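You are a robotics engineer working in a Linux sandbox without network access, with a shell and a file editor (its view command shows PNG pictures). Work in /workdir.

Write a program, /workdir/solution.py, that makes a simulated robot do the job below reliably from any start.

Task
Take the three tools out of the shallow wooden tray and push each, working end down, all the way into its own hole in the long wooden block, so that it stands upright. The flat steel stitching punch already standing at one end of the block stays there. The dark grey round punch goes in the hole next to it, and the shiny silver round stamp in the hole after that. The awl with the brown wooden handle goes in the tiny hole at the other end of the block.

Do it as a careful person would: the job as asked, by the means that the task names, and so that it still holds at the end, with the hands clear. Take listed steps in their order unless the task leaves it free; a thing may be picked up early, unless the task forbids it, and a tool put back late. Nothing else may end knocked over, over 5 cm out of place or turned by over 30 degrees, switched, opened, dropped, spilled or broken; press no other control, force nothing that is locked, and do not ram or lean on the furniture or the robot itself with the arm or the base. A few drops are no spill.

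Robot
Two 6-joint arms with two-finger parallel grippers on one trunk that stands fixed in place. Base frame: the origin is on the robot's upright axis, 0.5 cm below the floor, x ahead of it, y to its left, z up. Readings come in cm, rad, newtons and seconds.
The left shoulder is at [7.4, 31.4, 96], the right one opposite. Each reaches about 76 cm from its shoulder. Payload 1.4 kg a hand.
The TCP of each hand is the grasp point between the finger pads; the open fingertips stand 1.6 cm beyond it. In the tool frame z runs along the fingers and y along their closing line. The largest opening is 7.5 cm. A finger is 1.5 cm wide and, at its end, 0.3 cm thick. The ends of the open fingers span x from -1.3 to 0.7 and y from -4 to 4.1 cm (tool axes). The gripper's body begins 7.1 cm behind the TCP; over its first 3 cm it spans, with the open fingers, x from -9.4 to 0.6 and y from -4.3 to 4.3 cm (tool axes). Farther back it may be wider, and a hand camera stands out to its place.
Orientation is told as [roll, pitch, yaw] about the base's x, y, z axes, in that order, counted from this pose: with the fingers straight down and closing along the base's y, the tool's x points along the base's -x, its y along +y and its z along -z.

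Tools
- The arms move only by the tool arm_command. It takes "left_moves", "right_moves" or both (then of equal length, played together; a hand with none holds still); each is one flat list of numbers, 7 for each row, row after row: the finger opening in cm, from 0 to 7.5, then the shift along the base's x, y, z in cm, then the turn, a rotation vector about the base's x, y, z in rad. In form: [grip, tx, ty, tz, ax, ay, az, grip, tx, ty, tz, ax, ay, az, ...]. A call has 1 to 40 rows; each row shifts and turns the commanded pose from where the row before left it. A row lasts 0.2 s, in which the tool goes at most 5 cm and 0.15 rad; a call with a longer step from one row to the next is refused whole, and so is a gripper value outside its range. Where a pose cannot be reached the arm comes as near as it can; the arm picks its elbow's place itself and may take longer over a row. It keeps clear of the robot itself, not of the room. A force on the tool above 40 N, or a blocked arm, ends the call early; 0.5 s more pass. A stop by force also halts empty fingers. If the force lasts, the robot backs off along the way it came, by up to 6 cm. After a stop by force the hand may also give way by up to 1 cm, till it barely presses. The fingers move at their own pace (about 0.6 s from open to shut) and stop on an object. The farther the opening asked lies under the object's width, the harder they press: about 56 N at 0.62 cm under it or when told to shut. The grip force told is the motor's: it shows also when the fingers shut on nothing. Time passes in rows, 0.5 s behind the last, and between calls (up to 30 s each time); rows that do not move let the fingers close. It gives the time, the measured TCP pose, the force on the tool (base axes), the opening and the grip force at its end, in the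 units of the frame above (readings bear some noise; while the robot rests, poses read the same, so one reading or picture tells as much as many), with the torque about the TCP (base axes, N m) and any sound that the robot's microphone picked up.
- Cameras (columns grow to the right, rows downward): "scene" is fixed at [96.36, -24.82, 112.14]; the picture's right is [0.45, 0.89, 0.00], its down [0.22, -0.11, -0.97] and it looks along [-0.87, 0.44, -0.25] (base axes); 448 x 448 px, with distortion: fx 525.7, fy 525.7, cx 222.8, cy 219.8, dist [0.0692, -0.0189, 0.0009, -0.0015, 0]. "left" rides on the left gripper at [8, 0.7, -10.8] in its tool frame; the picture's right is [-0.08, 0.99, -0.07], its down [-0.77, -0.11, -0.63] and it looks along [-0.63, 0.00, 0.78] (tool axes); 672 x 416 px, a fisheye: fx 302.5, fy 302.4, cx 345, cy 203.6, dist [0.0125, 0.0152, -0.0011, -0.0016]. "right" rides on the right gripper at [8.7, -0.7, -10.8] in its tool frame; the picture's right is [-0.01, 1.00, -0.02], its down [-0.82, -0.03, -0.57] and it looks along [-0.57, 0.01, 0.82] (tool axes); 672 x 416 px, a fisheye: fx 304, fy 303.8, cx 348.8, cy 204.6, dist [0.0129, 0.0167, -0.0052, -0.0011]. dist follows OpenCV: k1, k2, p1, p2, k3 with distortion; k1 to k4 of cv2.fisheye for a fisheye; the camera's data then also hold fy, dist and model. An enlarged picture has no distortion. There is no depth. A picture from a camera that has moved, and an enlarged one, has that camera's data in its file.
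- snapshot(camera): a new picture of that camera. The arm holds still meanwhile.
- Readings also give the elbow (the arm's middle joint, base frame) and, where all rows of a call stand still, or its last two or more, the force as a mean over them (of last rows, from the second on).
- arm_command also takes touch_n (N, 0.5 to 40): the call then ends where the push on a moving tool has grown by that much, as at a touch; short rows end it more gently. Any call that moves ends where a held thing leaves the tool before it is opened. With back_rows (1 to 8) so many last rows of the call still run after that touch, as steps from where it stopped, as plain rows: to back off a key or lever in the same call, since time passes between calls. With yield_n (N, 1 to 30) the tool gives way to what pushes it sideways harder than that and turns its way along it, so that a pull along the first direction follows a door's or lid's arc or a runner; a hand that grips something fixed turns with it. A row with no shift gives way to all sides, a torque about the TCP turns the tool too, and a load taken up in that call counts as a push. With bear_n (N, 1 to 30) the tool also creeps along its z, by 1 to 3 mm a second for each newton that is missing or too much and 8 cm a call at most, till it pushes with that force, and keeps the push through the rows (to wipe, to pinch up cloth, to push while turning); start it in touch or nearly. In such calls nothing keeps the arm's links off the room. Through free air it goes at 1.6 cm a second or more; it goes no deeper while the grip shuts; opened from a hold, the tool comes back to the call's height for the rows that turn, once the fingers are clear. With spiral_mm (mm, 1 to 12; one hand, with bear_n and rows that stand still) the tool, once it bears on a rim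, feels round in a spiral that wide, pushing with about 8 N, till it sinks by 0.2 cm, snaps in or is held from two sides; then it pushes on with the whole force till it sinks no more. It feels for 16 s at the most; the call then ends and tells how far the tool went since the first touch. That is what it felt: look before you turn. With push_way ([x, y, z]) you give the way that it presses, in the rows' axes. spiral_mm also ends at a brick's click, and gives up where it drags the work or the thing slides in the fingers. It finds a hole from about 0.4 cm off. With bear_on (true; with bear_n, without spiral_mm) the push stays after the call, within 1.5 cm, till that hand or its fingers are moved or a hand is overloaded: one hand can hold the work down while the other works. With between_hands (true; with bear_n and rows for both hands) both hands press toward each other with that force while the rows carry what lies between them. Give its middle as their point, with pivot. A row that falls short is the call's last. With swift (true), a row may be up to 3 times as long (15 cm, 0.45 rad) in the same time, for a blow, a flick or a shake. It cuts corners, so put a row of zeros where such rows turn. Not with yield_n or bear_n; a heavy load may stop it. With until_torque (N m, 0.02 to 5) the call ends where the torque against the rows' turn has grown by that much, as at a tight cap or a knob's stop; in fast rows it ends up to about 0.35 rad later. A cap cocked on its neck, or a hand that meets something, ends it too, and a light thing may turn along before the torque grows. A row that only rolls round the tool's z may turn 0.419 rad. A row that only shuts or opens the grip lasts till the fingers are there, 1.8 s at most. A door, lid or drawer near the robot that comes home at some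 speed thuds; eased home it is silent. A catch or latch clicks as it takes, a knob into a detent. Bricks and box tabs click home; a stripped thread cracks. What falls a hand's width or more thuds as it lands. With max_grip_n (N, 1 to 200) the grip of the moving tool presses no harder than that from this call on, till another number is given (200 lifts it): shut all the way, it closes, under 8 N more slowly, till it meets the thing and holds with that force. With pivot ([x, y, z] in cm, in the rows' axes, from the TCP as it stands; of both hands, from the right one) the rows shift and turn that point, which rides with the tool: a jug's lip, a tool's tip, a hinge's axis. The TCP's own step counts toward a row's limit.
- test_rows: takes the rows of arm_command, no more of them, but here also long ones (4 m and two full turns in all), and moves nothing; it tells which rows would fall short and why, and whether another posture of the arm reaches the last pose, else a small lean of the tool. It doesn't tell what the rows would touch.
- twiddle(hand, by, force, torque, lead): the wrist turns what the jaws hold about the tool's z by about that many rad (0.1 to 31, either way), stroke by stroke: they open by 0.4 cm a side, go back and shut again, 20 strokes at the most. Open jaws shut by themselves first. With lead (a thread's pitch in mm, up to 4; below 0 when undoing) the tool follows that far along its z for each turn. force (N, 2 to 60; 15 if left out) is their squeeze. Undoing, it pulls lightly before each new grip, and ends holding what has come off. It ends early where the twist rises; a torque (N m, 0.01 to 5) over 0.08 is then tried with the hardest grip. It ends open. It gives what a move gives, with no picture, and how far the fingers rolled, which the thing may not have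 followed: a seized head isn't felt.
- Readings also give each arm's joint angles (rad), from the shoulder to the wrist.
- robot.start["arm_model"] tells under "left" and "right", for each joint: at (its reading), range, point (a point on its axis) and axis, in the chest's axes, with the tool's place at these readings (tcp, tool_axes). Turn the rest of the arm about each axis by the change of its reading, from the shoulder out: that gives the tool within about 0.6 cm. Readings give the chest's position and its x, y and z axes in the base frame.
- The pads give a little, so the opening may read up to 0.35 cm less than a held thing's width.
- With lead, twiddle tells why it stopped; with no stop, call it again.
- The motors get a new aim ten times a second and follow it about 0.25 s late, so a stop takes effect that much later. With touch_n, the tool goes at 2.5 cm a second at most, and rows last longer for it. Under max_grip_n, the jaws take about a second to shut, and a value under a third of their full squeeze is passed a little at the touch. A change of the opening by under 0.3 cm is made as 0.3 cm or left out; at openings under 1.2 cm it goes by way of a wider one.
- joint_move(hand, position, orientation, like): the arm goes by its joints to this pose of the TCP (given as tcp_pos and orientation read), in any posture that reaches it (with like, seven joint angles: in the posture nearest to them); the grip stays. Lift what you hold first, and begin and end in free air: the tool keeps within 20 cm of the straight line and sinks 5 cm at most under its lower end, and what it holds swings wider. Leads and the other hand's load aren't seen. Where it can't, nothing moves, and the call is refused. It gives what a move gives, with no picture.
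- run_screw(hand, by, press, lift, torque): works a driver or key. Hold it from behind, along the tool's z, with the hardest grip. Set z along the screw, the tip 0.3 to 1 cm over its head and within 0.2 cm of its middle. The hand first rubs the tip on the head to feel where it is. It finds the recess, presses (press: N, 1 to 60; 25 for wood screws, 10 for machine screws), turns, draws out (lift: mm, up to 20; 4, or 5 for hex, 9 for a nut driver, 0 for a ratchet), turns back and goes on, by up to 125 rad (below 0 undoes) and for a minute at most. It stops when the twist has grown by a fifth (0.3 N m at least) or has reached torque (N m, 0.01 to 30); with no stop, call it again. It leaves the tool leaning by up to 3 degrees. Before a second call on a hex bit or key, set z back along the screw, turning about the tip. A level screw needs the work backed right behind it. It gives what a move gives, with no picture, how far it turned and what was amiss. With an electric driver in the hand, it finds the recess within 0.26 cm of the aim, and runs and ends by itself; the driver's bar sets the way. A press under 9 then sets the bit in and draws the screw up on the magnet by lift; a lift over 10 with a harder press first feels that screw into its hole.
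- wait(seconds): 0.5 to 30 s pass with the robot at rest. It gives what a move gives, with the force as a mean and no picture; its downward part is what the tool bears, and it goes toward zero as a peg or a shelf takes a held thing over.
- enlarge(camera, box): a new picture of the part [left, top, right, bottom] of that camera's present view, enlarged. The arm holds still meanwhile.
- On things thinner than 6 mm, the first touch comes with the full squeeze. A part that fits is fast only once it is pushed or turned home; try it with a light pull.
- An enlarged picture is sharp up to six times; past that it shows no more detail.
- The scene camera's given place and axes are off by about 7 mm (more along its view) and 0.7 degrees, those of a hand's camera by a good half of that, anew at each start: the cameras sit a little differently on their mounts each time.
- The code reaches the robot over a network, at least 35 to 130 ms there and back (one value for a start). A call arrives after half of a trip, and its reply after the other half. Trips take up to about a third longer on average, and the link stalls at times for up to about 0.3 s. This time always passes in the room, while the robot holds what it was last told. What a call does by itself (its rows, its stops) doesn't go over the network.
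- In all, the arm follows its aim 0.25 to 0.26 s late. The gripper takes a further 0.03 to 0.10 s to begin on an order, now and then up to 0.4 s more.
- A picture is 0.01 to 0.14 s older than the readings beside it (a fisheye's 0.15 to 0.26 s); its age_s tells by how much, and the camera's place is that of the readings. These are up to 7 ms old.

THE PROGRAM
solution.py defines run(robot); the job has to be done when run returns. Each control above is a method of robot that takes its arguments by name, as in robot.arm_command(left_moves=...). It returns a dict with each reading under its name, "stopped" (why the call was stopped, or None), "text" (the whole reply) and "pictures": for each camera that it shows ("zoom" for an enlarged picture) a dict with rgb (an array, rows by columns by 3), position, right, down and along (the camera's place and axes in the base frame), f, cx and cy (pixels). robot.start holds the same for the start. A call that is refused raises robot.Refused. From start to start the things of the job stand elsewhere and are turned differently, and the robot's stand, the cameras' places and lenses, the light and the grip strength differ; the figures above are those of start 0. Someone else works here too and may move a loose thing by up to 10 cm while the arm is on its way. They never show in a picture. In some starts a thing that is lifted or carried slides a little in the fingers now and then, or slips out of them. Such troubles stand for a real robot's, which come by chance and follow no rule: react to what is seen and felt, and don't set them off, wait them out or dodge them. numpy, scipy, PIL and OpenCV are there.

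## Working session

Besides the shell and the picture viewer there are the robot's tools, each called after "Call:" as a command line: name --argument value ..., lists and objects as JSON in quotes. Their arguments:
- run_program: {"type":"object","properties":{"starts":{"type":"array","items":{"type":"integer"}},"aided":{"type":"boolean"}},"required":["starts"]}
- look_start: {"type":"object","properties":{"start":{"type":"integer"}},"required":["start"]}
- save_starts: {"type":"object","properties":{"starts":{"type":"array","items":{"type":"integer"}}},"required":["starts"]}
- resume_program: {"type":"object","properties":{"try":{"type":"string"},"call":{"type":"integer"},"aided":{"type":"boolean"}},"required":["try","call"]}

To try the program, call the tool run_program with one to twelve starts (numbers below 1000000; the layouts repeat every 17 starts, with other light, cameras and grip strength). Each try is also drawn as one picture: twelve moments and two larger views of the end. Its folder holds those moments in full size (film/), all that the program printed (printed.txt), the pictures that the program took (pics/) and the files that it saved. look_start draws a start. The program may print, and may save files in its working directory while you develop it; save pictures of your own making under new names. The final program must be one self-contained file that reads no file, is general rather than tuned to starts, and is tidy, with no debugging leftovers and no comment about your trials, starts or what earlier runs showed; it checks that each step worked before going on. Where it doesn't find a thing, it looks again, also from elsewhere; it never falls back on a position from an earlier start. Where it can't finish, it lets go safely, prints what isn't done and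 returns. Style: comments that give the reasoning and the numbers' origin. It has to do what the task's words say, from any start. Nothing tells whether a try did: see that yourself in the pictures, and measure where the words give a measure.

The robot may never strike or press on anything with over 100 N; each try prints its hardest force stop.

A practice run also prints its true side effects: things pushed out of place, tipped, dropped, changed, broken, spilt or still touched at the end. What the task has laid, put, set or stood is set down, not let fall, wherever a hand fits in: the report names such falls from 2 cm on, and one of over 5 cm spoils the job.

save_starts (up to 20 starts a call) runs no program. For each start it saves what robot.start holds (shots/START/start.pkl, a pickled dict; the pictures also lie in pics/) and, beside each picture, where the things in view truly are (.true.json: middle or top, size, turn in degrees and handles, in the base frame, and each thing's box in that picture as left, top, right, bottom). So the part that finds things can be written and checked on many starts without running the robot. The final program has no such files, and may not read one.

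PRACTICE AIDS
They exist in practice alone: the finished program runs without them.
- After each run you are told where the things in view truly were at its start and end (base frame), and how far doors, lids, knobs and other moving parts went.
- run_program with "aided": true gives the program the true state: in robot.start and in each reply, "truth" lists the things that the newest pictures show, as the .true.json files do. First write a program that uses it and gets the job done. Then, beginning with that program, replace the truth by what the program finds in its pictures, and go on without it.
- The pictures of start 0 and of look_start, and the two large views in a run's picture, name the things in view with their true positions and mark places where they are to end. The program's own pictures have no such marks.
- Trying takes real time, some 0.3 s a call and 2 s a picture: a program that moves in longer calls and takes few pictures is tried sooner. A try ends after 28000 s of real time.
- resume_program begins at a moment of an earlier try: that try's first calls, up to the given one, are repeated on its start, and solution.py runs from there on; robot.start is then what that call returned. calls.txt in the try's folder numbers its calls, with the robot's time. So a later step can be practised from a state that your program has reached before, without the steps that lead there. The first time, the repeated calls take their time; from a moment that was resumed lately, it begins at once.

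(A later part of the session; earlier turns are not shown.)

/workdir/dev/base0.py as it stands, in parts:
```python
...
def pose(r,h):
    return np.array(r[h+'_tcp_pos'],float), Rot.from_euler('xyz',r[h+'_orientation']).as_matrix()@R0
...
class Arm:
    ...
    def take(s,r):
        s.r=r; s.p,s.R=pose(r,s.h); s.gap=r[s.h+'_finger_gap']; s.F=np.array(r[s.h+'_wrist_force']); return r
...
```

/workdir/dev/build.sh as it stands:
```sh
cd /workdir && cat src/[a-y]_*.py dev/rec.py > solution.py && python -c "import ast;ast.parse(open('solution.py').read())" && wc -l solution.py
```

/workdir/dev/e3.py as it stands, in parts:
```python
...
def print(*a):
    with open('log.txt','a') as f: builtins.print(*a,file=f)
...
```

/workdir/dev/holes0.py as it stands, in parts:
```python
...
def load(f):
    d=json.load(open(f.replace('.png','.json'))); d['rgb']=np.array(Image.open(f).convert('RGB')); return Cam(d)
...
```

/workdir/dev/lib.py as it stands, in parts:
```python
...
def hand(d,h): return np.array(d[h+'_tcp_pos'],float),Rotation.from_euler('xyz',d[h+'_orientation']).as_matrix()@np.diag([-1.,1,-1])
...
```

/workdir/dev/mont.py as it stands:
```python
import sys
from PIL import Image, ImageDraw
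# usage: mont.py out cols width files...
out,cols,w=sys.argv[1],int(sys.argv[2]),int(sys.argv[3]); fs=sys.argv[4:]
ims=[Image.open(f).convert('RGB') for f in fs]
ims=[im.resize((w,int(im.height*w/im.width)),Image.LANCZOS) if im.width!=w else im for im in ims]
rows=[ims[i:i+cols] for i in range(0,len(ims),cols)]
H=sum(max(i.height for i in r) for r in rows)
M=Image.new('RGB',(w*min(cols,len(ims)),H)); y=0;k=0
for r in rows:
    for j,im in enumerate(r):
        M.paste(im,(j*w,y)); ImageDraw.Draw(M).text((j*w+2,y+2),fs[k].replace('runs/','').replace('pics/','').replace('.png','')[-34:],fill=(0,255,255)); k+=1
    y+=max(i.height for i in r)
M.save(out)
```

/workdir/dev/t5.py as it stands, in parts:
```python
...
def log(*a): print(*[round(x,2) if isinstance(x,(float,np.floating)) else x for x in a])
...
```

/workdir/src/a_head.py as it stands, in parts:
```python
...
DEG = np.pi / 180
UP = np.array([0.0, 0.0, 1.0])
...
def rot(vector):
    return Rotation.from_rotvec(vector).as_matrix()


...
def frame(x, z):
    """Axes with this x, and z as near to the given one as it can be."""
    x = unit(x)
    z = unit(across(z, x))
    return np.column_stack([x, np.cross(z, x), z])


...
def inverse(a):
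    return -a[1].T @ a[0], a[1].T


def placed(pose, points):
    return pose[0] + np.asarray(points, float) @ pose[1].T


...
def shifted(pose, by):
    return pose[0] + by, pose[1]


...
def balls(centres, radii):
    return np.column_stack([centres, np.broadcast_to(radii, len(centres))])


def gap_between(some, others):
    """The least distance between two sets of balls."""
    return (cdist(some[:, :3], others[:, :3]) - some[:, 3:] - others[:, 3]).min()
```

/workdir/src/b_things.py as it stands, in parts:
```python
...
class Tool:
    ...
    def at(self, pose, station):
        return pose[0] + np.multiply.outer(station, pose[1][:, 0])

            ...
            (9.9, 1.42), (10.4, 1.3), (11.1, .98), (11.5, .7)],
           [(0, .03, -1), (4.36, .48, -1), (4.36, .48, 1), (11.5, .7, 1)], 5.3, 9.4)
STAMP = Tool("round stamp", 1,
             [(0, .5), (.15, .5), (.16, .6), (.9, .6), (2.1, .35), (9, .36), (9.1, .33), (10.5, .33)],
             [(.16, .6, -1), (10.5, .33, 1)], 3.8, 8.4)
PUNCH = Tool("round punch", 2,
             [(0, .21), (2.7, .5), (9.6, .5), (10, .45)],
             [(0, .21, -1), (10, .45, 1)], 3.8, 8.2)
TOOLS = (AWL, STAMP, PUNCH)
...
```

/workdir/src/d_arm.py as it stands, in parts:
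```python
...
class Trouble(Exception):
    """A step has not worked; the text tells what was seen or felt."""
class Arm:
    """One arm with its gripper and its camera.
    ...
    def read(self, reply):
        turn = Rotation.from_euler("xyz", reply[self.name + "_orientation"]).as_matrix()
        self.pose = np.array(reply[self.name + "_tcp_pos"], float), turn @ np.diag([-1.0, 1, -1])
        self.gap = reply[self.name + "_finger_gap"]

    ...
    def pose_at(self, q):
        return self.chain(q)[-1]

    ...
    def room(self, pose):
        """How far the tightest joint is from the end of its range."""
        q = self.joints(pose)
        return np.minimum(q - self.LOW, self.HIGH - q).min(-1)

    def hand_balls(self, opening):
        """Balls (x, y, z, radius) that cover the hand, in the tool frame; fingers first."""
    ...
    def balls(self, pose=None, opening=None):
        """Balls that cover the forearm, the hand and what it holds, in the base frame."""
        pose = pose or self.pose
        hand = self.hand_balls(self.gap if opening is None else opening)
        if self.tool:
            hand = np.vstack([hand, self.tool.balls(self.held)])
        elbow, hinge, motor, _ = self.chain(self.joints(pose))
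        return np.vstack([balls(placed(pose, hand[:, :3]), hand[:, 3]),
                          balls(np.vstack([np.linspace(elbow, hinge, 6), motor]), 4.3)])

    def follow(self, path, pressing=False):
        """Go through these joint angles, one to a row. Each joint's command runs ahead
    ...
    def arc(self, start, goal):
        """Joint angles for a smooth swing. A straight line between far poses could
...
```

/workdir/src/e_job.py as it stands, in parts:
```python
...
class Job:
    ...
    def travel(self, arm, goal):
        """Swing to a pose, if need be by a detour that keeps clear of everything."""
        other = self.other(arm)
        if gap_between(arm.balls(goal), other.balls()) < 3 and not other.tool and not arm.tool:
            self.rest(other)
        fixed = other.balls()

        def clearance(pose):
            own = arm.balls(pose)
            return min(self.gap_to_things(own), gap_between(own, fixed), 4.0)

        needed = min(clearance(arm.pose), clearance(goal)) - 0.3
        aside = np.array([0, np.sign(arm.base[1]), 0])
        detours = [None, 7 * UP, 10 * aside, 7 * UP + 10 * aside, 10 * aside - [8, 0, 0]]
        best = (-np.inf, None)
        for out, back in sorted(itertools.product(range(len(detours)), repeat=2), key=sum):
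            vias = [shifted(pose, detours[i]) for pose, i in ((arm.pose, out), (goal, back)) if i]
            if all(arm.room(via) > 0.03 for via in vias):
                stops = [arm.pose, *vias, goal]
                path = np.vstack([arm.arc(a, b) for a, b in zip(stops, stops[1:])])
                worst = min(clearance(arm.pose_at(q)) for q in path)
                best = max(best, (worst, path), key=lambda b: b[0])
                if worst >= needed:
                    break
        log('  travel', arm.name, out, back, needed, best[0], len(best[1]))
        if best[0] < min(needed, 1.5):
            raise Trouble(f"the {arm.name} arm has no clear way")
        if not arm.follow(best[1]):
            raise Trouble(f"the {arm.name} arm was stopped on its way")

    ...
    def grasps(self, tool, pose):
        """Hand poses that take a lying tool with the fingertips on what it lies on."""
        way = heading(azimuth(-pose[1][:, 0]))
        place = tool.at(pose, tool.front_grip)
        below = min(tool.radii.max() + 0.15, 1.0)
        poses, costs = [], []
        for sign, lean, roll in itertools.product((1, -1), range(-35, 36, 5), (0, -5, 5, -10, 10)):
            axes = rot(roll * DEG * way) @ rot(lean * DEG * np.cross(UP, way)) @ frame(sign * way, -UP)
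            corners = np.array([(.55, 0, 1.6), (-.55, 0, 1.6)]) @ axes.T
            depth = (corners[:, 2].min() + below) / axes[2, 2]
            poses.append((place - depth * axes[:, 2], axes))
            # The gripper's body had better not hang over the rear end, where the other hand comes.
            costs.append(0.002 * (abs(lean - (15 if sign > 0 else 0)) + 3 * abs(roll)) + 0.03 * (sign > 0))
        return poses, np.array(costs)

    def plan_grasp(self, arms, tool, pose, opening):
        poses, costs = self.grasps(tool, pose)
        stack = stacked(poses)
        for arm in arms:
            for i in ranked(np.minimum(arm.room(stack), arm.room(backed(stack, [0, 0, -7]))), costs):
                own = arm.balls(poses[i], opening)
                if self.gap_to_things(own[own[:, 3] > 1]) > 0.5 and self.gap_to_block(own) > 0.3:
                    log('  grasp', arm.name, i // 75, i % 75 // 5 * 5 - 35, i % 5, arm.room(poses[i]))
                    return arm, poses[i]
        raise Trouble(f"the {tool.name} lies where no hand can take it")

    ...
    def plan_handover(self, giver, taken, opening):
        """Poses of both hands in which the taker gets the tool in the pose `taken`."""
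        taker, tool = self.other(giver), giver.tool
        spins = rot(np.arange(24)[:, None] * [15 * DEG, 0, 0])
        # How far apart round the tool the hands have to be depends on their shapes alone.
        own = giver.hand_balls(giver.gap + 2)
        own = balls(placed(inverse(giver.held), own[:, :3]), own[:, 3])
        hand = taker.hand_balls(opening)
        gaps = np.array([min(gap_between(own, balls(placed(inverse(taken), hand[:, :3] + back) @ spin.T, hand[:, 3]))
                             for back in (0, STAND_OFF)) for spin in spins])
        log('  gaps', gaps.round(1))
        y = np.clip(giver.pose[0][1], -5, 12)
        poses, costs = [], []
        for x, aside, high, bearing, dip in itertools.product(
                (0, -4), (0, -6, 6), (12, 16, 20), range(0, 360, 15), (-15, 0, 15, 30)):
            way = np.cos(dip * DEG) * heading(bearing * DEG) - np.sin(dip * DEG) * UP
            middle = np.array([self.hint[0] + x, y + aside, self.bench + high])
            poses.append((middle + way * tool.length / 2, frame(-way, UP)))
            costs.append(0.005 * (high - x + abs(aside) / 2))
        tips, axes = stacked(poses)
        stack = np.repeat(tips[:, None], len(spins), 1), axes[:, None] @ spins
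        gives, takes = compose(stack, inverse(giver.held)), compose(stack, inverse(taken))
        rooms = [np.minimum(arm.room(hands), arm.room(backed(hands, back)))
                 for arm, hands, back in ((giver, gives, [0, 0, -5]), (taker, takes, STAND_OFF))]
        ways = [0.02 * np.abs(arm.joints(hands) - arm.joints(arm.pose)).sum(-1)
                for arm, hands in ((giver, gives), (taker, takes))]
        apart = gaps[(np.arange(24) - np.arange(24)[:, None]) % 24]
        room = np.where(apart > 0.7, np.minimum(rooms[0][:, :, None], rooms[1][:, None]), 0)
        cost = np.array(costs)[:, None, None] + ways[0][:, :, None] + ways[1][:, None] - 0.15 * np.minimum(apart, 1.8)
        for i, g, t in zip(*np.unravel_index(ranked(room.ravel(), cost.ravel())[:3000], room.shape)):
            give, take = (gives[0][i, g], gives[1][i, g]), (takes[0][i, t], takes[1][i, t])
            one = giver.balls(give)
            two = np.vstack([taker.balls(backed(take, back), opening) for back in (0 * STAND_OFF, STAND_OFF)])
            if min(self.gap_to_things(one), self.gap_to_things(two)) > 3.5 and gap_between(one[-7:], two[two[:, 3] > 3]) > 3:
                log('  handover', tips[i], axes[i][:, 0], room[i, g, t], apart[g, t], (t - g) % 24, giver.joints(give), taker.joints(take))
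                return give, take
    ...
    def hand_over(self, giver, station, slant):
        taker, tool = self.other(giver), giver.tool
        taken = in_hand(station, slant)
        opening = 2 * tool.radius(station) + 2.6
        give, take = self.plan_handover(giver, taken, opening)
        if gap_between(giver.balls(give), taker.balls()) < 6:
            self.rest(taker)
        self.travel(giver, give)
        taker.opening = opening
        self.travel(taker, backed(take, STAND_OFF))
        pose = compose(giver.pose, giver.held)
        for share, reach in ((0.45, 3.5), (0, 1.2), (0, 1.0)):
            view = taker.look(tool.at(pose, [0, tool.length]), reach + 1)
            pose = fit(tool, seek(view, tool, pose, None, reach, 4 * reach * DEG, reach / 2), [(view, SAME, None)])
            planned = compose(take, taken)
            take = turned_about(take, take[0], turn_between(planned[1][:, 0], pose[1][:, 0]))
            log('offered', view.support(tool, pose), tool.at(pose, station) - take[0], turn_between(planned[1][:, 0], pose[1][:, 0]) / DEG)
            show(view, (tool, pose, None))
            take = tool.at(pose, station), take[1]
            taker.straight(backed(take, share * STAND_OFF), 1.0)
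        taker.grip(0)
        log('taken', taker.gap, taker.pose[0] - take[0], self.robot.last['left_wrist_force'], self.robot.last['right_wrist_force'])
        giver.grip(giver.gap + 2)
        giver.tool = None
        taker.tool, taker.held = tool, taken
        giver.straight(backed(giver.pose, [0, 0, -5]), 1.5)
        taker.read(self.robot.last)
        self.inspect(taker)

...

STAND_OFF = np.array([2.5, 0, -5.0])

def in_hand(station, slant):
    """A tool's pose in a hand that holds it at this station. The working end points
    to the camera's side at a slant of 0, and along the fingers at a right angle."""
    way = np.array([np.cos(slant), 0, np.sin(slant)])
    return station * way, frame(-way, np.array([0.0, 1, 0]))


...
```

```bash
cd /workdir && cat > dev/t6.py <<'EOF'
exec(open('/workdir/dev/lib.py').read())
class Rb: start=pickle.load(open(f'/workdir/shots/0/start.pkl','rb'))
A=Arm(Rb,'left')
spins = rot(np.arange(13)[:, None] * [15 * DEG, 0, 0])
def gaps(held,g,taken,op):
    own=A.hand_balls(g); own=balls(placed(inverse(held),own[:,:3]),own[:,3]+0.6*(own[:,3]>1)); h=A.hand_balls(op); h[:,3]+=0.6*(h[:,3]>1)
    return np.array([min(gap_between(own,balls(placed(inverse(taken),h[:,:3]+k*STAND_OFF)@s.T,h[:,3]))-1.0*k for k in (0,1)) for s in spins]).round(1)
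for st in (5.3,4.5):
  for sl in (0,-15,-25,-35,180,160):
    for tsl in (55,45):
        print('awl',st,sl,tsl,gaps(shifted(in_hand(st,sl*DEG),[0,0,.7]),3,shifted(in_hand(9.6,tsl*DEG),[0,0,.4]),5.2))
for sl in (180,160,150,200,0,-20):
    print('punch',sl,gaps(shifted(in_hand(3.8,sl*DEG),[0,0,1.1]),3,in_hand(8.2,55*DEG),3.6))
EOF
python dev/t6.py
```

```text
awl 5.3 0 55 [-2.5 -2.5 -2.5 -2.6 -2.  -1.2 -0.3 -0.2 -0.3 -0.3 -0.3 -0.   0.7]
awl 5.3 0 45 [-4.5 -2.4 -2.3 -2.7 -1.7 -1.  -0.1 -0.2 -0.4 -0.2 -0.1 -0.   0.6]
awl 5.3 -15 55 [-0.7 -0.3 -0.4 -0.2 -0.6  0.3  0.9  0.8  0.4  0.4  0.4  0.9  1.3]
awl 5.3 -15 45 [-1.2 -1.5 -1.6 -1.4 -1.  -0.   0.9  0.7  0.5  0.4  0.5  0.9  1.3]
awl 5.3 -25 55 [0.7 0.9 1.3 0.8 0.7 1.  1.3 1.3 1.  1.  1.1 1.3 1.8]
awl 5.3 -25 45 [-0.1 -0.1  0.2  0.1 -0.   1.   1.3  1.4  1.   1.   1.2  1.4  1.8]
awl 5.3 -35 55 [2.  2.  1.8 1.6 1.6 1.6 1.8 1.8 1.6 1.6 1.6 1.8 2. ]
awl 5.3 -35 45 [0.9 0.6 1.5 1.1 1.2 1.7 1.9 1.9 1.6 1.5 1.7 1.9 2.1]
awl 5.3 180 55 [ 2.6  2.5  2.5  2.4  2.6  2.9  2.9  2.6  2.5  0.6 -0.6 -1.7 -3.8]
awl 5.3 180 45 [ 2.7  2.6  2.4  2.5  2.6  2.9  3.   2.7  2.6  0.2 -2.  -2.5 -4.2]
awl 5.3 160 55 [ 1.5  1.2  0.1 -0.6 -0.   0.6  0.6  0.4 -0.7 -2.4 -4.1 -5.2 -5. ]
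awl 5.3 160 45 [ 2.1  1.8  1.7  0.8  0.5  1.   0.7  0.3 -0.5 -2.4 -4.2 -5.1 -4.2]
awl 4.5 0 55 [-2.2 -2.5 -2.5 -2.2 -1.8 -1.   0.1  0.3  0.1 -0.1 -0.1  0.4  1. ]
awl 4.5 0 45 [-3.8 -2.7 -2.7 -3.  -1.8 -0.9 -0.3  0.1  0.1 -0.1 -0.1  0.3  1. ]
awl 4.5 -15 55 [-0.   0.2  0.1  0.3  0.   0.8  1.3  1.3  1.   1.   1.1  1.4  1.9]
awl 4.5 -15 45 [-1.  -0.9 -1.  -0.8 -0.8  0.4  1.3  1.3  1.   1.1  1.1  1.5  2. ]
awl 4.5 -25 55 [1.3 1.5 1.8 1.4 1.4 1.7 1.9 1.9 1.7 1.7 1.8 2.1 2.4]
awl 4.5 -25 45 [0.5 0.3 0.8 0.6 0.6 1.5 1.9 2.  1.7 1.7 1.9 2.1 2.5]
awl 4.5 -35 55 [2.7 2.7 2.5 2.3 2.3 2.3 2.5 2.5 2.3 2.3 2.4 2.5 2.8]
awl 4.5 -35 45 [1.5 1.2 2.  1.8 1.9 2.4 2.5 2.5 2.3 2.3 2.5 2.6 2.9]
awl 4.5 180 55 [ 3.4  3.3  3.2  3.2  3.4  3.6  3.6  3.4  2.9  1.  -0.1 -1.6 -3.5]
awl 4.5 180 45 [ 3.4  3.4  3.2  3.3  3.4  3.6  3.7  3.5  2.9  0.3 -1.6 -1.9 -3.4]
awl 4.5 160 55 [ 1.8  1.5  0.3 -0.4  0.2  0.8  0.7  0.3 -0.3 -2.  -3.7 -4.5 -4.4]
awl 4.5 160 45 [ 2.8  2.6  1.9  1.1  0.7  1.1  1.   0.3 -0.4 -2.  -4.  -4.7 -4.5]
punch 180 [ 2.3  2.3  2.3  2.4  2.5  2.7  2.5  2.4  2.3  1.5  0.2 -1.9 -4.4]
punch 160 [ 1.5  1.2  0.3  0.2  0.4  0.8  1.   0.7 -0.7 -2.4 -4.2 -5.3 -4.8]
punch 150 [-1.  -1.3 -2.  -2.4 -2.2 -1.5 -1.1 -1.6 -2.6 -4.  -4.9 -4.6 -4. ]
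punch 200 [ 2.4  2.4  2.5  2.6  2.7  2.9  2.9  2.7  2.5  2.5  2.4  0.7 -0.6]
punch 0 [-2.3 -2.6 -2.6 -2.3 -1.3 -0.4  0.4  0.6  0.5  0.4  0.3  0.3  0.4]
punch -20 [0.5 0.3 1.  0.5 0.8 1.1 1.2 1.5 1.3 1.2 1.2 1.2 1.4]
```

```bash
cd /workdir && python - <<'EOF'
s=open('src/b_things.py').read()
s=s.replace("(11.5, .7, 1)], 5.3, 9.4)","(11.5, .7, 1)], 4.7, 9.6)").replace("(10.5, .33, 1)], 3.8, 8.4)","(10.5, .33, 1)], 3.5, 9.1)").replace("(10, .45, 1)], 3.8, 8.2)","(10, .45, 1)], 3.4, 8.7)")
open('src/b_things.py','w').write(s)
s=open('src/d_arm.py').read()
s=s.replace("hand = self.hand_balls(self.gap if opening is None else opening)","hand = self.hand_balls(opening or self.opening or self.gap)")
open('src/d_arm.py','w').write(s)
s=open('src/e_job.py').read()
old=s[s.index("        needed = min(clearance"):s.index("        if not arm.follow(best[1])")]
s=s.replace(old,'''        def spare(pose):
            """Near either end it may be as tight as it is there; else 3 cm are wanted."""
            near = [gap - 0.3 + 0.2 * np.linalg.norm(pose[0] - place) for gap, place in ends]
            return clearance(pose) - min(3.0, *near)

        ends = [(clearance(pose), pose[0]) for pose in (arm.pose, goal)]
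        side = np.sign(arm.base[1])
        detours = [None, (0, 0, 7), (0, 10 * side, 2), (-8, 0, 4), (0, 10 * side, 9), (0, 0, 13), (-8, 10 * side, 4)]
        best = (-np.inf, None)
        for out, back in sorted(itertools.product(range(len(detours)), repeat=2), key=sum):
            vias = [shifted(pose, detours[i]) for pose, i in ((arm.pose, out), (goal, back)) if i]
            if all(arm.room(via) > 0.03 for via in vias):
                stops = [arm.pose, *vias, goal]
                path = np.vstack([arm.arc(a, b) for a, b in zip(stops, stops[1:])])
                best = max(best, (min(spare(arm.pose_at(q)) for q in path), path), key=lambda b: b[0])
                if best[0] >= 0:
                    break
        log('  travel', arm.name, out, back, ends[0][0], ends[1][0], best[0], len(best[1]))
        if best[0] < -1:
            raise Trouble(f"the {arm.name} arm has no clear way")
''')
s=s.replace("gap_between(own, fixed), 4.0)","gap_between(own, fixed))")
old=s[s.index("        for sign, lean, roll in"):s.index("        return poses, np.array(costs)")]
s=s.replace(old,'''        # The hand leans to the working end, to leave the rear to the other hand: more so
        # with the camera on that side (sign 1), since its body is then over the rear.
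        leans = [(-1, lean, abs(lean - 5)) for lean in range(-25, 21, 5)]
        leans += [(1, lean, abs(lean - 25) + 10) for lean in range(5, 36, 5)]
        for (sign, lean, cost), roll in itertools.product(leans, range(-10, 11, 5)):
            axes = rot(roll * DEG * way) @ rot(lean * DEG * np.cross(UP, way)) @ frame(sign * way, -UP)
            corners = np.array([(.55, 0, 1.6), (-.55, 0, 1.6)]) @ axes.T
            depth = (corners[:, 2].min() + below) / axes[2, 2]
            poses.append((place - depth * axes[:, 2], axes))
            costs.append(0.004 * (cost + 2 * abs(roll)))
            _opts.append((sign, lean, roll))
''')
s=s.replace("log('  grasp', arm.name, i // 75, i % 75 // 5 * 5 - 35, i % 5, arm.room(poses[i]))","log('  grasp', arm.name, _opts[i], arm.room(poses[i]))")
s=s.replace("STAND_OFF = np","_opts = []\nPAD = np.array([-0.25, 0, 0.2])\nSTAND_OFF = np")
s=s.replace("return station * way, frame(-way","return PAD + station * way, frame(-way")
s=s.replace("take = tool.at(pose, station), take[1]","take = tool.at(pose, station) - take[1] @ PAD, take[1]")
s=s.replace("tool.at(pose, station) - take[0], turn","tool.at(pose, station) - placed(take, PAD), turn")
old=s[s.index("        own = giver.hand_balls"):s.index("        log('  gaps'")]
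s=s.replace(old,'''        own, hand = giver.hand_balls(giver.gap + 2), taker.hand_balls(opening)
        own = balls(placed(inverse(giver.held), own[:, :3]), own[:, 3] + 0.6 * (own[:, 3] > 1))
        radii = hand[:, 3] + 0.6 * (hand[:, 3] > 1)
        gaps = np.array([min(gap_between(own, balls(placed(inverse(taken), hand[:, :3] + k * STAND_OFF) @ spin.T, radii)) - k
                             for k in (0, 1)) for spin in spins])
''')
s=s.replace("        log('  gaps', gaps.round(1))\n","")
s=s.replace("(12, 16, 20)","(15, 18, 22)").replace("apart > 0.7","apart > 0.4")
open('src/e_job.py','w').write(s)
EOF
python dev/t5.py $(seq 0 16) > dev/t5.out; tail -30 dev/t5.out; grep -c ===== dev/t5.out; grep -E "grasp" dev/t5.out | tr '\n' ' '
```

```text
  travel right 0 0 18.94 3.55 0.55 19
  travel left 0 0 3.97 17.83 1.01 18
  travel right 0 5 5.93 3.47 0.13 28
  observer (50, 30, 40)
  travel left 0 0 17.78 7.0 4.0 32
  time 0.6
== star stamp
  grasp left (-1, -15, 0) 0.55
  travel left 0 0 7.0 4.2 1.2 12
  insertion (0, 0) 0.91
  handover [48.89 -2.74 91.88] [-0.84  0.22  0.5 ] 0.33 2.26 4 [-0.32  0.87  1.28  0.57 -1.18 -0.92] [ 0.89  0.21  1.9   0.38 -0.3  -1.53]
  travel left 0 1 4.2 6.44 1.15 26
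  travel right 0 0 3.34 3.98 0.33 32
  travel left 0 0 4.09 17.83 1.23 22
  travel right 4 0 8.88 2.28 0.3 39
  observer (50, 30, 36)
  travel left 0 0 17.78 5.69 2.69 31
  time 0.8
== round hole punch
  grasp left (-1, -10, 0) 0.57
  travel left 0 0 5.69 4.37 1.37 13
  insertion (0, 0) 0.92
  handover [49.23  3.98 92.  ] [-0.87 -0.    0.5 ] 0.35 2.94 4 [-0.22  0.82  1.23  0.92 -1.02 -0.72] [ 0.89  0.23  1.98  0.09 -0.13 -1.55]
  travel left 0 0 4.37 8.13 0.87 18
  travel right 0 0 2.97 3.92 0.0 32
  travel left 0 0 4.08 17.83 1.22 19
  travel right 0 5 9.29 3.1 0.1 39
  observer (50, 30, 36)
  travel left 0 0 17.78 5.58 2.58 27
  time 0.8
17
  grasp left (1, 25, 0) 0.88   grasp left (-1, 0, 0) 0.64   grasp left (-1, 0, 0) 0.65   grasp left (-1, 5, 0) 0.42   grasp left (-1, 0, 0) 0.6   grasp left (-1, 0, 0) 0.61   grasp left (1, 25, 0) 0.87   grasp left (-1, -10, 0) 0.56   grasp left (-1, -5, 0) 0.59   grasp left (-1, 5, -10) 0.29   grasp left (-1, -20, 0) 0.4   grasp left (-1, -20, 0) 0.56   grasp left (1, 25, 0) 0.85   grasp left (-1, 0, 0) 0.52   grasp left (-1, 0, 0) 0.58   grasp left (1, 25, 0) 0.98   grasp left (-1, 0, 0) 0.52   grasp left (-1, 0, 0) 0.62   grasp left (-1, 15, 0) 0.3   grasp left (-1, -5, 0) 0.58   grasp left (-1, -5, 0) 0.62   grasp left (1, 25, 0) 0.88   grasp left (-1, -5, 0) 0.64   grasp left (-1, 0, 0) 0.58   grasp left (1, 30, 0) 0.51   grasp left (-1, -25, -10) 0.41   grasp left (-1, -20, 0) 0.36   grasp left (1, 25, 0) 0.6   grasp left (-1, -15, 0) 0.66   grasp left (-1, -10, 0) 0.59   grasp left (-1, 5, 0) 0.52   grasp left (-1, -5, 0) 0.51   grasp left (-1, -10, 0) 0.65   grasp left (1, 25, 0) 1.05   grasp left (-1, -10, 0) 0.51   grasp left (-1, -5, 0) 0.57   grasp left (1, 25, 0) 1.1   grasp left (-1, -10, 0) 0.59   grasp left (-1, -5,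 0) 0.56   grasp left (-1, 5, 0) 0.31   grasp left (-1, 0, 0) 0.56   grasp left (-1, 0, 0) 0.59   grasp left (1, 25, 0) 0.79   grasp left (-1, -5, 0) 0.52   grasp left (-1, -5, 0) 0.61   grasp left (1, 25, 0) 0.49   grasp left (-1, -15, 0) 0.43   grasp left (-1, -10, 0) 0.5   grasp left (1, 25, 0) 0.99   grasp left (-1, -15, 0) 0.55   grasp left (-1, -10, 0) 0.57 
```

```bash
cd /workdir && sh dev/build.sh
```

```text
1076 solution.py
```

Call:
run_program --starts '[0,2,4]' --aided true

```text
start 0: the program crashed; ended at 144 s after 104 calls; force stops 0; side effects: star stamp was dropped, not set down; picture: runs/008_start0/film.png
truly, at the start (base frame, cm): round hole punch middle [40.2, 27.8, 81.5], turned -96.0 degrees; round hole punch hole top [46.7, 1.3, 81.3], turned -91.0 degrees; star stamp middle [39.7, 22.1, 81.5], turned -96.0 degrees; star stamp hole top [46.6, -3.5, 81.3], turned -91.0 degrees; scratch awl middle [39.9, 19.5, 82.2], turned 128.0 degrees; awl hole top [46.5, -8.3, 81.3], turned -91.0 degrees; stitching punch middle [46.8, 6.1, 86.8], turned -99.0 degrees; tool block middle [46.6, -1.1, 82.5], turned -91.0 degrees; finished work tray middle [40.5, 22.8, 81.7], turned -96.0 degrees; clamp screw middle [62.7, 8.4, 89.0], turned to 0.0 degrees (shut 0.0, open 720.0); opened needle packet middle [62.6, 0.6, 80.6], its own corners [[58.5, 3.2, 80.5], [60.3, -3.7, 80.5], [66.7, -2.1, 80.5], [64.9, 4.9, 80.5]], 100% lying open; clamp jaw middle [61.8, 16.1, 89.1], slid to 0.0 (shut 0.0, open 0.8); bone folder middle [67.4, -6.6, 80.8], turned -18.0 degrees
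truly, at the end (base frame, cm): round hole punch middle [40.2, 27.8, 81.5], turned -96.0 degrees; round hole punch hole top [46.7, 1.3, 81.3], turned -91.0 degrees; star stamp middle [41.6, 9.9, 82.3], turned 157.0 degrees; star stamp hole top [46.6, -3.5, 81.3], turned -91.0 degrees; scratch awl middle [46.1, -8.6, 87.0], turned 77.0 degrees; awl hole top [46.5, -8.3, 81.3], turned -91.0 degrees; stitching punch middle [46.8, 6.1, 86.8], turned -99.0 degrees; tool block middle [46.6, -1.1, 82.5], turned -91.0 degrees; clamp screw middle [62.7, 8.4, 89.0], turned to 0.0 degrees (shut 0.0, open 720.0); opened needle packet middle [62.6, 0.6, 80.6], its own corners [[58.5, 3.2, 80.5], [60.3, -3.7, 80.5], [66.7, -2.1, 80.5], [64.9, 4.9, 80.5]], 100% lying open; spare harness needle middle [59.9, -11.9, 80.5], turned -103.0 degrees; clamp jaw middle [61.8, 16.1, 89.1], slid to 0.0 (shut 0.0, open 0.8); finished work tray middle [40.5, 22.8, 81.7], turned -96.0 degrees; bone folder middle [67.4, -6.6, 80.8], turned -18.0 degrees; glue spatula middle [74.0, -2.8, 80.8], turned -26.0 degrees; leather offcut middle [57.4, 22.8, 80.6], turned 19.0 degrees
truly, parts that move: clamp screw turns from 0 (shut) to 720 (open) degrees: 0 at the start, 0 to 0 on the way, 0 at the end; clamp jaw slides from 0 (shut) to 8 (open) mm: 0 at the start, 0 to 0 on the way, 0 at the end; thread burner button slides from 0 (shut) to 2 (open) mm: -0 at the start, -0 to -0 on the way, -0 at the end; red key loop rivet slides from 0 (shut) to 2 (open) mm: 0 at the start, 0 to 0 on the way, 0 at the end
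Traceback (most recent call last):
  File "solution.py", line 1037, in run
    Job(Rec(robot)).do()
    ~~~~~~~~~~~~~~~~~~^^
  File "solution.py", line 1012, in do
    self.pick(tool)
    ~~~~~~~~~^^^^^^
  File "solution.py", line 803, in pick
    arm, grasp = self.plan_grasp(self.arms, tool, pose, opening)
                 ~~~~~~~~~~~~~~~^^^^^^^^^^^^^^^^^^^^^^^^^^^^^^^^
  File "solution.py", line 797, in plan_grasp
    raise Trouble(f"the {tool.name} lies where no hand can take it")
<run_path>.Trouble: the round punch lies where no hand can take it

start 2: the program crashed; ended at 152 s after 108 calls; force stops 0; side effects: the hand isn't clear of star stamp; picture: runs/008_start2/film.png
truly, at the start (base frame, cm): round hole punch middle [42.2, 10.5, 82.0], turned -77.0 degrees; round hole punch hole top [49.2, -21.6, 81.7], turned -105.0 degrees; star stamp middle [43.5, 4.5, 82.0], turned -77.0 degrees; star stamp hole top [48.0, -26.2, 81.7], turned -105.0 degrees; scratch awl middle [45.3, 1.0, 82.7], turned -179.0 degrees; awl hole top [46.7, -30.9, 81.7], turned -105.0 degrees; stitching punch middle [50.5, -17.0, 87.2], turned -115.0 degrees; tool block middle [48.6, -23.9, 82.9], turned -105.0 degrees; finished work tray middle [44.7, 4.6, 82.2], turned -77.0 degrees; spare harness needle middle [57.2, -16.4, 80.9], turned -95.0 degrees; spare harness needle middle [59.1, -15.9, 80.9], turned -115.0 degrees; broken needle point middle [60.9, -12.1, 80.9], turned -105.0 degrees; punching pad middle [66.4, 43.7, 84.5], turned -91.0 degrees; granite slab middle [66.4, 43.7, 82.5], turned -88.0 degrees; waxed thread middle [63.1, -27.9, 81.0]; spare harness needle middle [64.0, -12.8, 80.9], turned -64.0 degrees
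truly, at the end (base frame, cm): round hole punch middle [42.7, 9.6, 82.0], turned -78.0 degrees; round hole punch hole top [49.3, -21.5, 81.7], turned -105.0 degrees; star stamp middle [46.4, 0.8, 82.0], turned -77.0 degrees; star stamp hole top [48.0, -26.2, 81.7], turned -105.0 degrees; scratch awl middle [46.7, -30.4, 87.4], turned 82.0 degrees; awl hole top [46.7, -30.8, 81.7], turned -105.0 degrees; stitching punch middle [50.6, -16.9, 87.2], turned -115.0 degrees; finished work tray middle [45.2, 3.5, 82.2], turned -77.0 degrees; tool block middle [48.7, -23.9, 82.9], turned -105.0 degrees; spare harness needle middle [57.2, -16.4, 80.9], turned -95.0 degrees; spare harness needle middle [59.1, -15.9, 80.9], turned -115.0 degrees; broken needle point middle [60.9, -12.1, 80.9], turned -105.0 degrees; waxed thread middle [63.1, -27.9, 81.0]; opened needle packet middle [63.8, 0.9, 81.0], its own corners [[59.9, 3.9, 80.9], [61.1, -3.2, 80.9], [67.6, -2.1, 80.9], [66.5, 5.0, 80.9]], 100% lying open; spare harness needle middle [64.0, -12.8, 80.9], turned -64.0 degrees; clamp screw middle [64.6, 8.7, 89.4], turned to 0.0 degrees (shut 0.0, open 720.0)
truly, parts that move: clamp jaw slides from 0 (shut) to 8 (open) mm: 0 at the start, 0 to 0 on the way, 0 at the end; thread burner button slides from 0 (shut) to 2 (open) mm: -0 at the start, -0 to -0 on the way, -0 at the end; car key fob unlock button slides from 0 (shut) to 1 (open) mm: -0 at the start, -0 to -0 on the way, -0 at the end; clamp screw turns from 0 (shut) to 720 (open) degrees: 0 at the start, 0 to 0 on the way, 0 at the end; pliers handle turns from 11 (shut) to 0 (open) degrees: 11 at the start, 11 to 11 on the way, 11 at the end; car key fob lock button slides from 0 (shut) to 1 (open) mm: -0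 at the start, -0 to -0 on the way, -0 at the end
Traceback (most recent call last):
  File "solution.py", line 1037, in run
    Job(Rec(robot)).do()
    ~~~~~~~~~~~~~~~~~~^^
  File "solution.py", line 1012, in do
    self.pick(tool)
    ~~~~~~~~~^^^^^^
  File "solution.py", line 820, in pick
    arm, grasp = self.plan_grasp([arm], tool, pose, opening)
                 ~~~~~~~~~~~~~~~^^^^^^^^^^^^^^^^^^^^^^^^^^^^
  File "solution.py", line 797, in plan_grasp
    raise Trouble(f"the {tool.name} lies where no hand can take it")
<run_path>.Trouble: the round punch lies where no hand can take it

start 4: the program crashed; ended at 80 s after 64 calls; force stops 0; side effects: none; picture: runs/008_start4/film.png
truly, at the start (base frame, cm): round hole punch middle [44.3, 30.4, 80.6], turned -74.0 degrees; round hole punch hole top [51.5, 0.9, 80.3], turned -83.0 degrees; star stamp middle [45.9, 24.3, 80.6], turned -74.0 degrees; star stamp hole top [52.0, -3.9, 80.3], turned -83.0 degrees; scratch awl middle [48.1, 20.8, 81.3], turned 107.0 degrees; awl hole top [52.6, -8.7, 80.3], turned -83.0 degrees; stitching punch middle [50.9, 5.6, 85.8], turned 101.0 degrees; tool block middle [51.7, -1.5, 81.5], turned -83.0 degrees; finished work tray middle [47.0, 24.5, 80.8], turned -74.0 degrees; spare harness needle middle [60.4, -16.4, 79.5], turned -77.0 degrees; spare harness needle middle [61.7, -13.8, 79.5], turned -60.0 degrees; clamp screw middle [68.3, 8.2, 88.0], turned to 0.0 degrees (shut 0.0, open 720.0)
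truly, at the end (base frame, cm): round hole punch middle [44.3, 30.4, 80.6], turned -74.0 degrees; round hole punch hole top [51.5, 0.9, 80.3], turned -83.0 degrees; star stamp middle [45.9, 24.3, 80.6], turned -74.0 degrees; star stamp hole top [52.0, -3.9, 80.3], turned -83.0 degrees; scratch awl middle [52.8, -8.8, 86.0], turned 86.0 degrees; awl hole top [52.6, -8.7, 80.3], turned -83.0 degrees; stitching punch middle [50.9, 5.6, 85.8], turned 101.0 degrees; finished work tray middle [47.0, 24.5, 80.8], turned -74.0 degrees; tool block middle [51.7, -1.5, 81.5], turned -83.0 degrees; clamp jaw middle [67.5, 16.0, 88.1], slid to 0.0 (shut 0.0, open 0.8); leather offcut middle [67.9, 22.8, 79.6], turned 3.0 degrees; spare harness needle middle [61.7, -13.8, 79.5], turned -60.0 degrees; spare harness needle middle [60.4, -16.4, 79.5], turned -77.0 degrees; spare harness needle middle [62.9, -14.7, 79.5], turned -60.0 degrees; clamp screw middle [68.3, 8.2, 88.0], turned to 0.0 degrees (shut 0.0, open 720.0); leather offcut middle [73.9, 27.6, 79.6], turned -15.0 degrees
truly, parts that move: clamp screw turns from 0 (shut) to 720 (open) degrees: 0 at the start, 0 to 0 on the way, 0 at the end; clamp jaw slides from 0 (shut) to 8 (open) mm: 0 at the start, 0 to 0 on the way, 0 at the end; car key fob unlock button slides from 0 (shut) to 1 (open) mm: -0 at the start, -0 to -0 on the way, -0 at the end
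Traceback (most recent call last):
  File "solution.py", line 1037, in run
    Job(Rec(robot)).do()
    ~~~~~~~~~~~~~~~~~~^^
  File "solution.py", line 1012, in do
    self.pick(tool)
    ~~~~~~~~~^^^^^^
  File "solution.py", line 813, in pick
    arm, grasp = self.plan_grasp([arm], tool, pose, opening)
                 ~~~~~~~~~~~~~~~^^^^^^^^^^^^^^^^^^^^^^^^^^^^
  File "solution.py", line 797, in plan_grasp
    raise Trouble(f"the {tool.name} lies where no hand can take it")
<run_path>.Trouble: the round stamp lies where no hand can take it
```

```bash
cd /workdir && cat > dev/lg.py <<'EOF'
import sys,re
t=open(sys.argv[1]+'/log.txt').read()
t=re.sub(r'\n\s+\[ov(\d+)\]',r' #\1',t); t=re.sub(r'\[ +','[',t); t=re.sub(r'(?<=\S)  +',' ',t); t=t.replace('np.float64','')
print('\n'.join(l for l in t.split('\n') if len(sys.argv)<3 or not re.search(sys.argv[2],l)))
EOF
python dev/lg.py runs/008_start0 travel
```

```text
calibrate 0.65 [-0.27 -0.21 0.21]
calibrate 0.74 [-0.01 0.05 -0.11]
block? [48. -13. 80.] 0.99 [46.69 -1.81 83.99] [0.02 0.03 1. ]
===== awl 10.5 [47.01 -1.29 84.46] 80.46
tool? awl 0.66 [39.82 18.33 81.99] [0.67 -0.74 -0.03] [0.65 0.59 1.26]
  grasp left (1, 25, 0) 0.88
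near [0.66, 0.42, 0.4, 0.37] [40.15 18.9 82.55] [0.62 -0.78 0.08] [0.58 0.64 1.18] #001
  grasp left (1, 25, 0) 0.91
nearer 0.7 [39.81 19.22 82.82] [0.62 -0.78 0.1 ] #002
  grasp left (1, 25, 0) 0.89
down [0.11 -0.08 -0.08] [0.1, 1.4, 1.8]
gap 1.15 [0.1 -0.15 -0.08] [1.3, 0.2, 2.5] 55.7
inspect 1.15 0.49 [4.56 -0. -0.98] [-0.94 0. 0.34] -> [4.68 -0. -0.68] [-0.95 0.02 0.31] #003
  insertion (0, 0) 0.7
  handover [32.63 15.52 92.58] [0.61 -0.61 0.5 ] 0.59 1.22 7 [-0.17 0.02 2.1 0.55 -0.89 0.47] [0.61 0.58 1.45 0.44 0.81 0.71]
offered 0.56 [1.45 0.19 -1.5 ] [1.18 7.22 7.39] #004
offered 0.47 [-0.19 0.5 0.14] [-1.51 -1.83 0.36] #005
offered 0.44 [-0.25 -0.14 0.11] [0.49 -0.08 -0.91] #006
taken 2.62 [0.09 -0.04 -0.39] [1.1, -0.8, -0.3] [2.9, 1.3, -0.2]
inspect 2.62 0.47 [5.26 0. 8.06] [-0.57 -0. -0.82] -> [4.6 0.97 8.38] [-0.54 -0.08 -0.84] #007
  insertion (0, 0) 0.61
  observer (50, 30, 36)
    right 0.99 0.65 [1.58 -0.43 3.83] [-0.14 0.1 0.98] tw [-1.38 -0.34 0.88] #009
    left 0.99 0.81 [1.73 0.21 4.25] [-0.18 0.09 0.98] tw [-1.57 1.53 1.08]
sight [1.5 0.04 4.24] [-0.14 0.12 0.98] [0.7, 0.8] held [4.38 1.07 7.87] TRUE c-h [-0.7 0.7 4.05] tilt 10
  steer 1.2 [-0.24 -1.11 -2.95] err [-0.05 0.07 0.2 ] [-9.1, -6.2, -3.1] #010
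    right 0.99 0.56 [0.02 -0.07 1.34] [-0.01 0.01 1. ] tw [-1.49 0.17 0.69] #011
    left 0.99 0.76 [0.47 0.33 1.57] [-0.02 -0.01 1. ] tw [-1.34 1.7 0.87]
sight [0.02 -0.05 1.33] [-0.01 0. 1. ] [0.56, 0.74] held [4.31 1.1 7.88] TRUE c-h [0. 0. 1.15] tilt 0
  steer 0.4 [0.05 0.04 -0.93] err [0. -0. -0.03] [2.0, 0.6, 1.7] #012
    right 0.99 0.61 [-0.05 -0.05 0.37] [-0. -0. 1.] tw [-1.52 0.15 0.7 ] #013
    left 0.99 0.76 [0.37 0.32 0.63] [-0.01 -0.01 1. ] tw [-1.32 1.76 0.84]
sight [-0.05 -0.03 0.38] [-0. -0. 1.] [0.61, 0.72] held [4.33 1.06 7.86] TRUE c-h [0. -0.1 0.25] tilt 0
  steer -1.2 [0.07 0.07 -1.57] err [-0.06 0.02 -0.08] [0.8, 0.9, 1.8] #014
    right 0.99 0.61 [-0.14 0.08 -1.3 ] [0.01 -0. 1. ] tw [-1.49 -0.03 0.73] #015
    left 0.99 0.72 [0.49 0.56 -0.98] [-0.02 -0.02 1. ] tw [-1.32 1.78 0.83]
sight [-0.15 0.01 -1.34] [0.01 0. 1. ] [0.61, 0.68] held [4.36 1.03 7.91] TRUE c-h [-0.1 -0.1 -1.45] tilt 0
  steer -4.0 [0.09 -0.04 -2.66] err [-0.05 -0.16 0.83] [4.3, 3.7, 7.9] #016
    right 0.98 0.67 [0.04 -0.24 -3.09] [0. 0.02 1. ] tw [-1.46 -0.19 0.74] #017
    left 0.99 0.72 [0.47 0.24 -2.79] [-0.02 -0.01 1. ] tw [-1.31 1.67 0.84]
sight [0.03 -0.15 -3.08] [0. 0.01 1. ] [0.66, 0.7] held [4.34 1.07 7.88] TRUE c-h [0.1 0. -3.25] tilt 0
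stands TRUE c-h [-0.4 -0.3 -3.25] tilt 7
===== round stamp 71.0 [46.81 -1.32 84.44] 80.44
tool? round stamp 0.75 [41.93 21.6 77.15] [-0.93 0.16 -0.33] [1.68 0.93 1.51]
  grasp left (-1, 0, 0) 0.58
near [0.81, 0.67, 0.54, 0.51] [40.9 21.73 79.51] [-0.99 0.1 0.02] [1.67 0.92 1.35] #018
  grasp left (-1, 5, 0) 0.54
nearer 0.78 [41.22 21.92 79.91] [-0.99 0.1 0.12] #019
  grasp left (-1, 5, 0) 0.52
down [-0.09 0.05 1.97] [2.9, -1.1, 10.6]
gap 1.08 [-0.19 -0.61 1.97] [4.5, -2.5, 10.8] 56.6
inspect 1.08 0.47 [-3.8 0. 2.92] [1. 0. -0.03] -> [-5.97 0.11 3.53] [1. 0.04 -0.08] #020
  insertion (0, 0) 0.63
  handover [42.08 16.39 92.82] [-0.22 -0.84 0.5 ] 0.38 1.35 17 [-0.17 0.15 1.82 0.9 -0.44 -1.68] [0.83 0.23 2.13 -0.36 -0.19 1.34]
offered 0.66 [3.58 -3.37 0.52] [15.1 2.71 11.31] #021
offered 0.58 [-0.85 1.08 -0.02] [0.23 -0.24 -0.85] #022
offered 0.62 [0.51 0.92 -0.08] [-0.72 1.09 3.9 ] #023
taken 0.0 [0.17 0.32 0.43] [4.7, -1.3, 0.7] [-2.8, -1.9, 0.0]
   !! 68 None ['heard: thud']
inspect 0.0 0.29 [4.97 0. 7.65] [-0.57 -0. -0.82] -> [6.19 -1.14 8.15] [-0.57 -0.05 -0.82] #024
  insertion (0, 0) 0.51
  observer (50, 30, 36)
    right 0.97 0.2 [-0.88 -0.48 4.01] [-0.16 -0.01 0.99] tw [-1.34 -0.25 0.94] #026
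    left 0.97 0.32 [-1.79 1.94 2.11] [0.01 -0.09 1. ] tw [-1.36 1.81 0.89]
sight [-0.35 2.63 4.77] [-0.2 -0.2 0.96] [0.19, 0.21] held [7.61 -0.38 5.75] TRUE c-h [-5. 13.4 -7.45] tilt 106
  steer 1.2 [2.25 -0.74 -3.41] err [0.06 -0.02 0.04] [-3.3, -4.4, 0.1] #027
    right 0.96 0.26 [-0.58 0.01 1.22] [0.01 0.06 1. ] tw [-1.26 0.29 1.23] #028
    left 0.97 0.13 [0.61 -1.13 1.51] [0.01 -0.04 1. ] tw [-1.08 1.91 0.64]
sight [-1.08 -2.62 -0.36] [-0.01 -0.07 1. ] [0.18, 0.08] held [7.04 -1.05 8.74] TRUE c-h [-5. 13.4 -7.45] tilt 106
   !! 79 None ['right hand out of reach, approached as far as the arm can: row 4 (row 4: the arm would meet the other arm; short by 0.5 cm and 0.0 rad)']
  steer 0.4 [1.17 3.35 0.62] err [-0.91 -2.33 -0.87] [3.9, 3.8, -0.7] #029
    right 0.96 0.28 [-0.7 -1.67 -0.06] [-0. 0.05 1. ] tw [-1.16 0.25 1.19] #030
    left 0.97 0.11 [-1.24 -2.61 0.79] [-0.04 0.01 1. ] tw [-1.09 2.02 0.63]
sight [-0.75 -2.27 0.35] [-0.01 0.05 1. ] [0.31, 0.13] held [6. -0.95 8.4 ] TRUE c-h [-5. 13.4 -7.45] tilt 106
   !! 82 None ['right hand out of reach, approached as far as the arm can: row 1 (row 1: the arm would meet the other arm; short by 0.8 cm and 0.035 rad)']
  steer 0.4 [0.83 1.73 0.13] err [-0.83 -1.73 -0.13] [3.4, 2.5, 0.0] #031
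    right 0.97 0.32 [-0.33 -2.6 0.95] [-0.05 0.14 0.99] tw [-1.17 0.23 1.2 ] #032
    left 0.97 0.13 [-0.7 -2.48 0.36] [0.03 -0. 1. ] tw [-1.1 1.92 0.66]
sight [-0.25 -2.11 0.98] [-0.1 -0.12 0.99] [0.31, 0.09] held [5.59 -0.58 7.8 ] TRUE c-h [-5. 13.4 -7.45] tilt 106
   !! 85 None ['right hand out of reach, approached as far as the arm can: row 1 (row 1: the arm would meet the other arm; short by 0.7 cm and 0.035 rad)']
  steer 0.4 [1.17 3.2 -1.19] err [-1.17 -3.2 1.19] [3.6, 4.0, 0.1] #033
    right 0.97 0.33 [-0.88 -2.67 1.09] [0. 0.09 1. ] tw [-1.16 0.25 1.18] #034
    left 0.97 0.13 [-0.27 -2.03 0.64] [-0.09 -0.12 0.99] tw [-1.12 1.95 0.67]
sight [-0.75 -2.46 0.71] [-0.04 -0.08 1. ] [0.28, 0.11] held [5.61 -1.02 8.31] TRUE c-h [-5. 13.4 -7.45] tilt 106
   !! 88 None ['right hand out of reach, approached as far as the arm can: row 1 (row 1: the arm would meet the other arm; short by 0.5 cm and 0.017 rad)']
  steer 0.4 [1.11 3.21 -0.65] err [-1.11 -3.21 0.65] [4.0, 3.0, 0.8] #035
    right 0.97 0.32 [-0.41 -2.87 0.91] [-0.06 0.06 1. ] tw [-1.16 0.25 1.18] #036
    left 0.97 0.13 [-0.61 -2.39 0.37] [-0.04 -0.07 1. ] tw [-1.1 1.94 0.65]
sight [-0.28 -2.14 1.05] [-0.1 -0.12 0.99] [0.3, 0.09] held [5.53 -0.62 7.78] TRUE c-h [-5. 13.4 -7.45] tilt 106
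   !! 91 None ['right hand out of reach, approached as far as the arm can: row 1 (row 1: the arm would meet the other arm; short by 0.5 cm and 0.017 rad)']
  steer 0.4 [1.16 3.2 -1.24] err [-1.16 -3.2 1.24] [4.1, 3.0, 0.9] #037
    right 0.97 0.33 [-0.67 -2.23 0.71] [-0.03 -0.01 1. ] tw [-1.17 0.25 1.19] #038
    left 0.97 0.12 [0.16 -2.42 0.69] [-0.17 -0.07 0.98] tw [-1.1 1.93 0.65]
sight [-0.8 -3.44 -0.05] [-0.02 0.08 1. ] [0.29, 0.12] held [5.51 -0.92 9.54] TRUE c-h [-5. 13.4 -7.45] tilt 106
   !! 94 None ['right hand out of reach, approached as far as the arm can: row 1 (row 1: the arm would meet the other arm; short by 0.9 cm and 0.017 rad)']
  steer -1.2 [1.02 2.64 -0.99] err [-1.02 -2.64 0.99] [4.3, 4.2, -0.1] #039
    right 0.97 0.32 [-0.8 -3.31 0.22] [-0.01 0.13 0.99] tw [-1.14 0.23 1.17] #040
    left 0.97 0.12 [-1.5 -3.34 0.75] [0.04 0.02 1. ] tw [-1.1 2.01 0.65]
sight [-0.66 -2.47 1.08] [-0.05 -0.08 1. ] [0.3, 0.12] held [5.33 -1. 8.06] TRUE c-h [-5. 13.4 -7.45] tilt 106
  steer -4.0 [1.1 3.17 -5.44] err [-1.29 -2.53 1.98] [0.6, -0.4, 2.5] #041
    right 0.96 0.4 [-0.95 -3.19 -2.06] [-0.04 0.14 0.99] tw [-0.89 -0.08 1.48] #042
    left 0.97 0.22 [-1.4 -4.05 -0.29] [0.03 0.04 1. ] tw [-1.1 1.9 0.66]
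sight [-1.04 -3.56 -1.42] [-0.08 -0.09 0.99] [0.34, 0.16] held [5.08 -1.12 8.03] TRUE c-h [-5. 13.4 -7.45] tilt 106
   !! 101 None ['right hand out of reach, approached as far as the arm can: row 5 (row 5: the arm would meet the other arm; short by 0.8 cm and 0.0 rad)']
stands TRUE c-h [-5. 13.4 -7.45] tilt 106
===== round punch 142.6 [46.88 -1.14 84.46] 80.46
   !! 103 None ['left hand out of reach, approached as far as the arm can: row 1 (row 1: the arm would meet the other arm; short by 0.7 cm and 0.0 rad)']
tool? round punch 0.84 [45.38 4.21 75.88] [0.61 0.79 -0.05] [1.66 0.91 1.55]
```

```bash
cd /workdir && python dev/mont.py dev/m.png 4 480 runs/008_start0/ov{003,004,006,007,012,013,018,019,020,021,022,023}.jpg; python - <<'EOF'
exec(open('/workdir/dev/lib.py').read())
recs=[json.loads(l) for l in open('runs/008_start0/rec.txt')]
class Rb: start=pickle.load(open(f'/workdir/shots/0/start.pkl','rb'))
L,R=Arm(Rb,'left'),Arm(Rb,'right')
for n in (79,82,101):
    r=recs[n-1]; L.read(r); R.read(r); a,b=L.balls(None,L.gap+.01),R.balls(None,R.gap+.01)
    D=cdist(a[:,:3],b[:,:3])-a[:,3:]-b[:,3]; i,j=np.unravel_index(D.argmin(),D.shape); print(D.min(),placed(inverse(L.pose),a[i,:3]),a[i,3],placed(inverse(R.pose),b[j,:3]),b[j,3])
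g=[]
for r in recs:
    L.read(r); R.read(r); g.append(gap_between(L.balls(None,L.gap+.01),R.balls(None,R.gap+.01)))
print(np.round(g,1))
EOF
```

```text
0.02530437472092384 [-8.1   2.74 -6.7 ] 1.6 [-10.07   3.18 -16.63] 4.3
0.02530437472092384 [-8.1   2.74 -6.7 ] 1.6 [-10.07   3.18 -16.63] 4.3
-0.7483020400518021 [-8.1 -3.  -6.7] 1.6 [-10.49   2.28 -16.63] 4.3
[25.7 25.7 50.8 50.8 35.7 35.7  9.6  9.6 22.  22.  23.2 23.2 23.5 23.4 23.6 23.6 19.2  4.6  4.6  2.5  2.5  0.3  0.3  0.4  1.1  1.   5.2  5.2 22.8 33.6  6.5  6.5  6.5  7.3  7.3  7.3  7.2  7.2  7.2
  6.6  6.6  6.6  6.1  6.1  6.1  5.9  6.   6.  12.7 12.7 14.3 14.3 16.2 16.2 16.7 16.5 15.5 15.5 10.6  4.6  4.6  6.3  6.3  4.4  4.4  3.5  3.6  3.1  7.1  7.1 26.5 29.2  7.3  7.3  7.3  1.3  1.3  1.3
  0.   0.   0.   0.   0.   0.   0.   0.   0.   0.   0.   0.   0.   0.   0.   0.   0.   0.   0.7  0.7  0.7  0.7 -0.7 -0.7 -0.7 -0.7]
```

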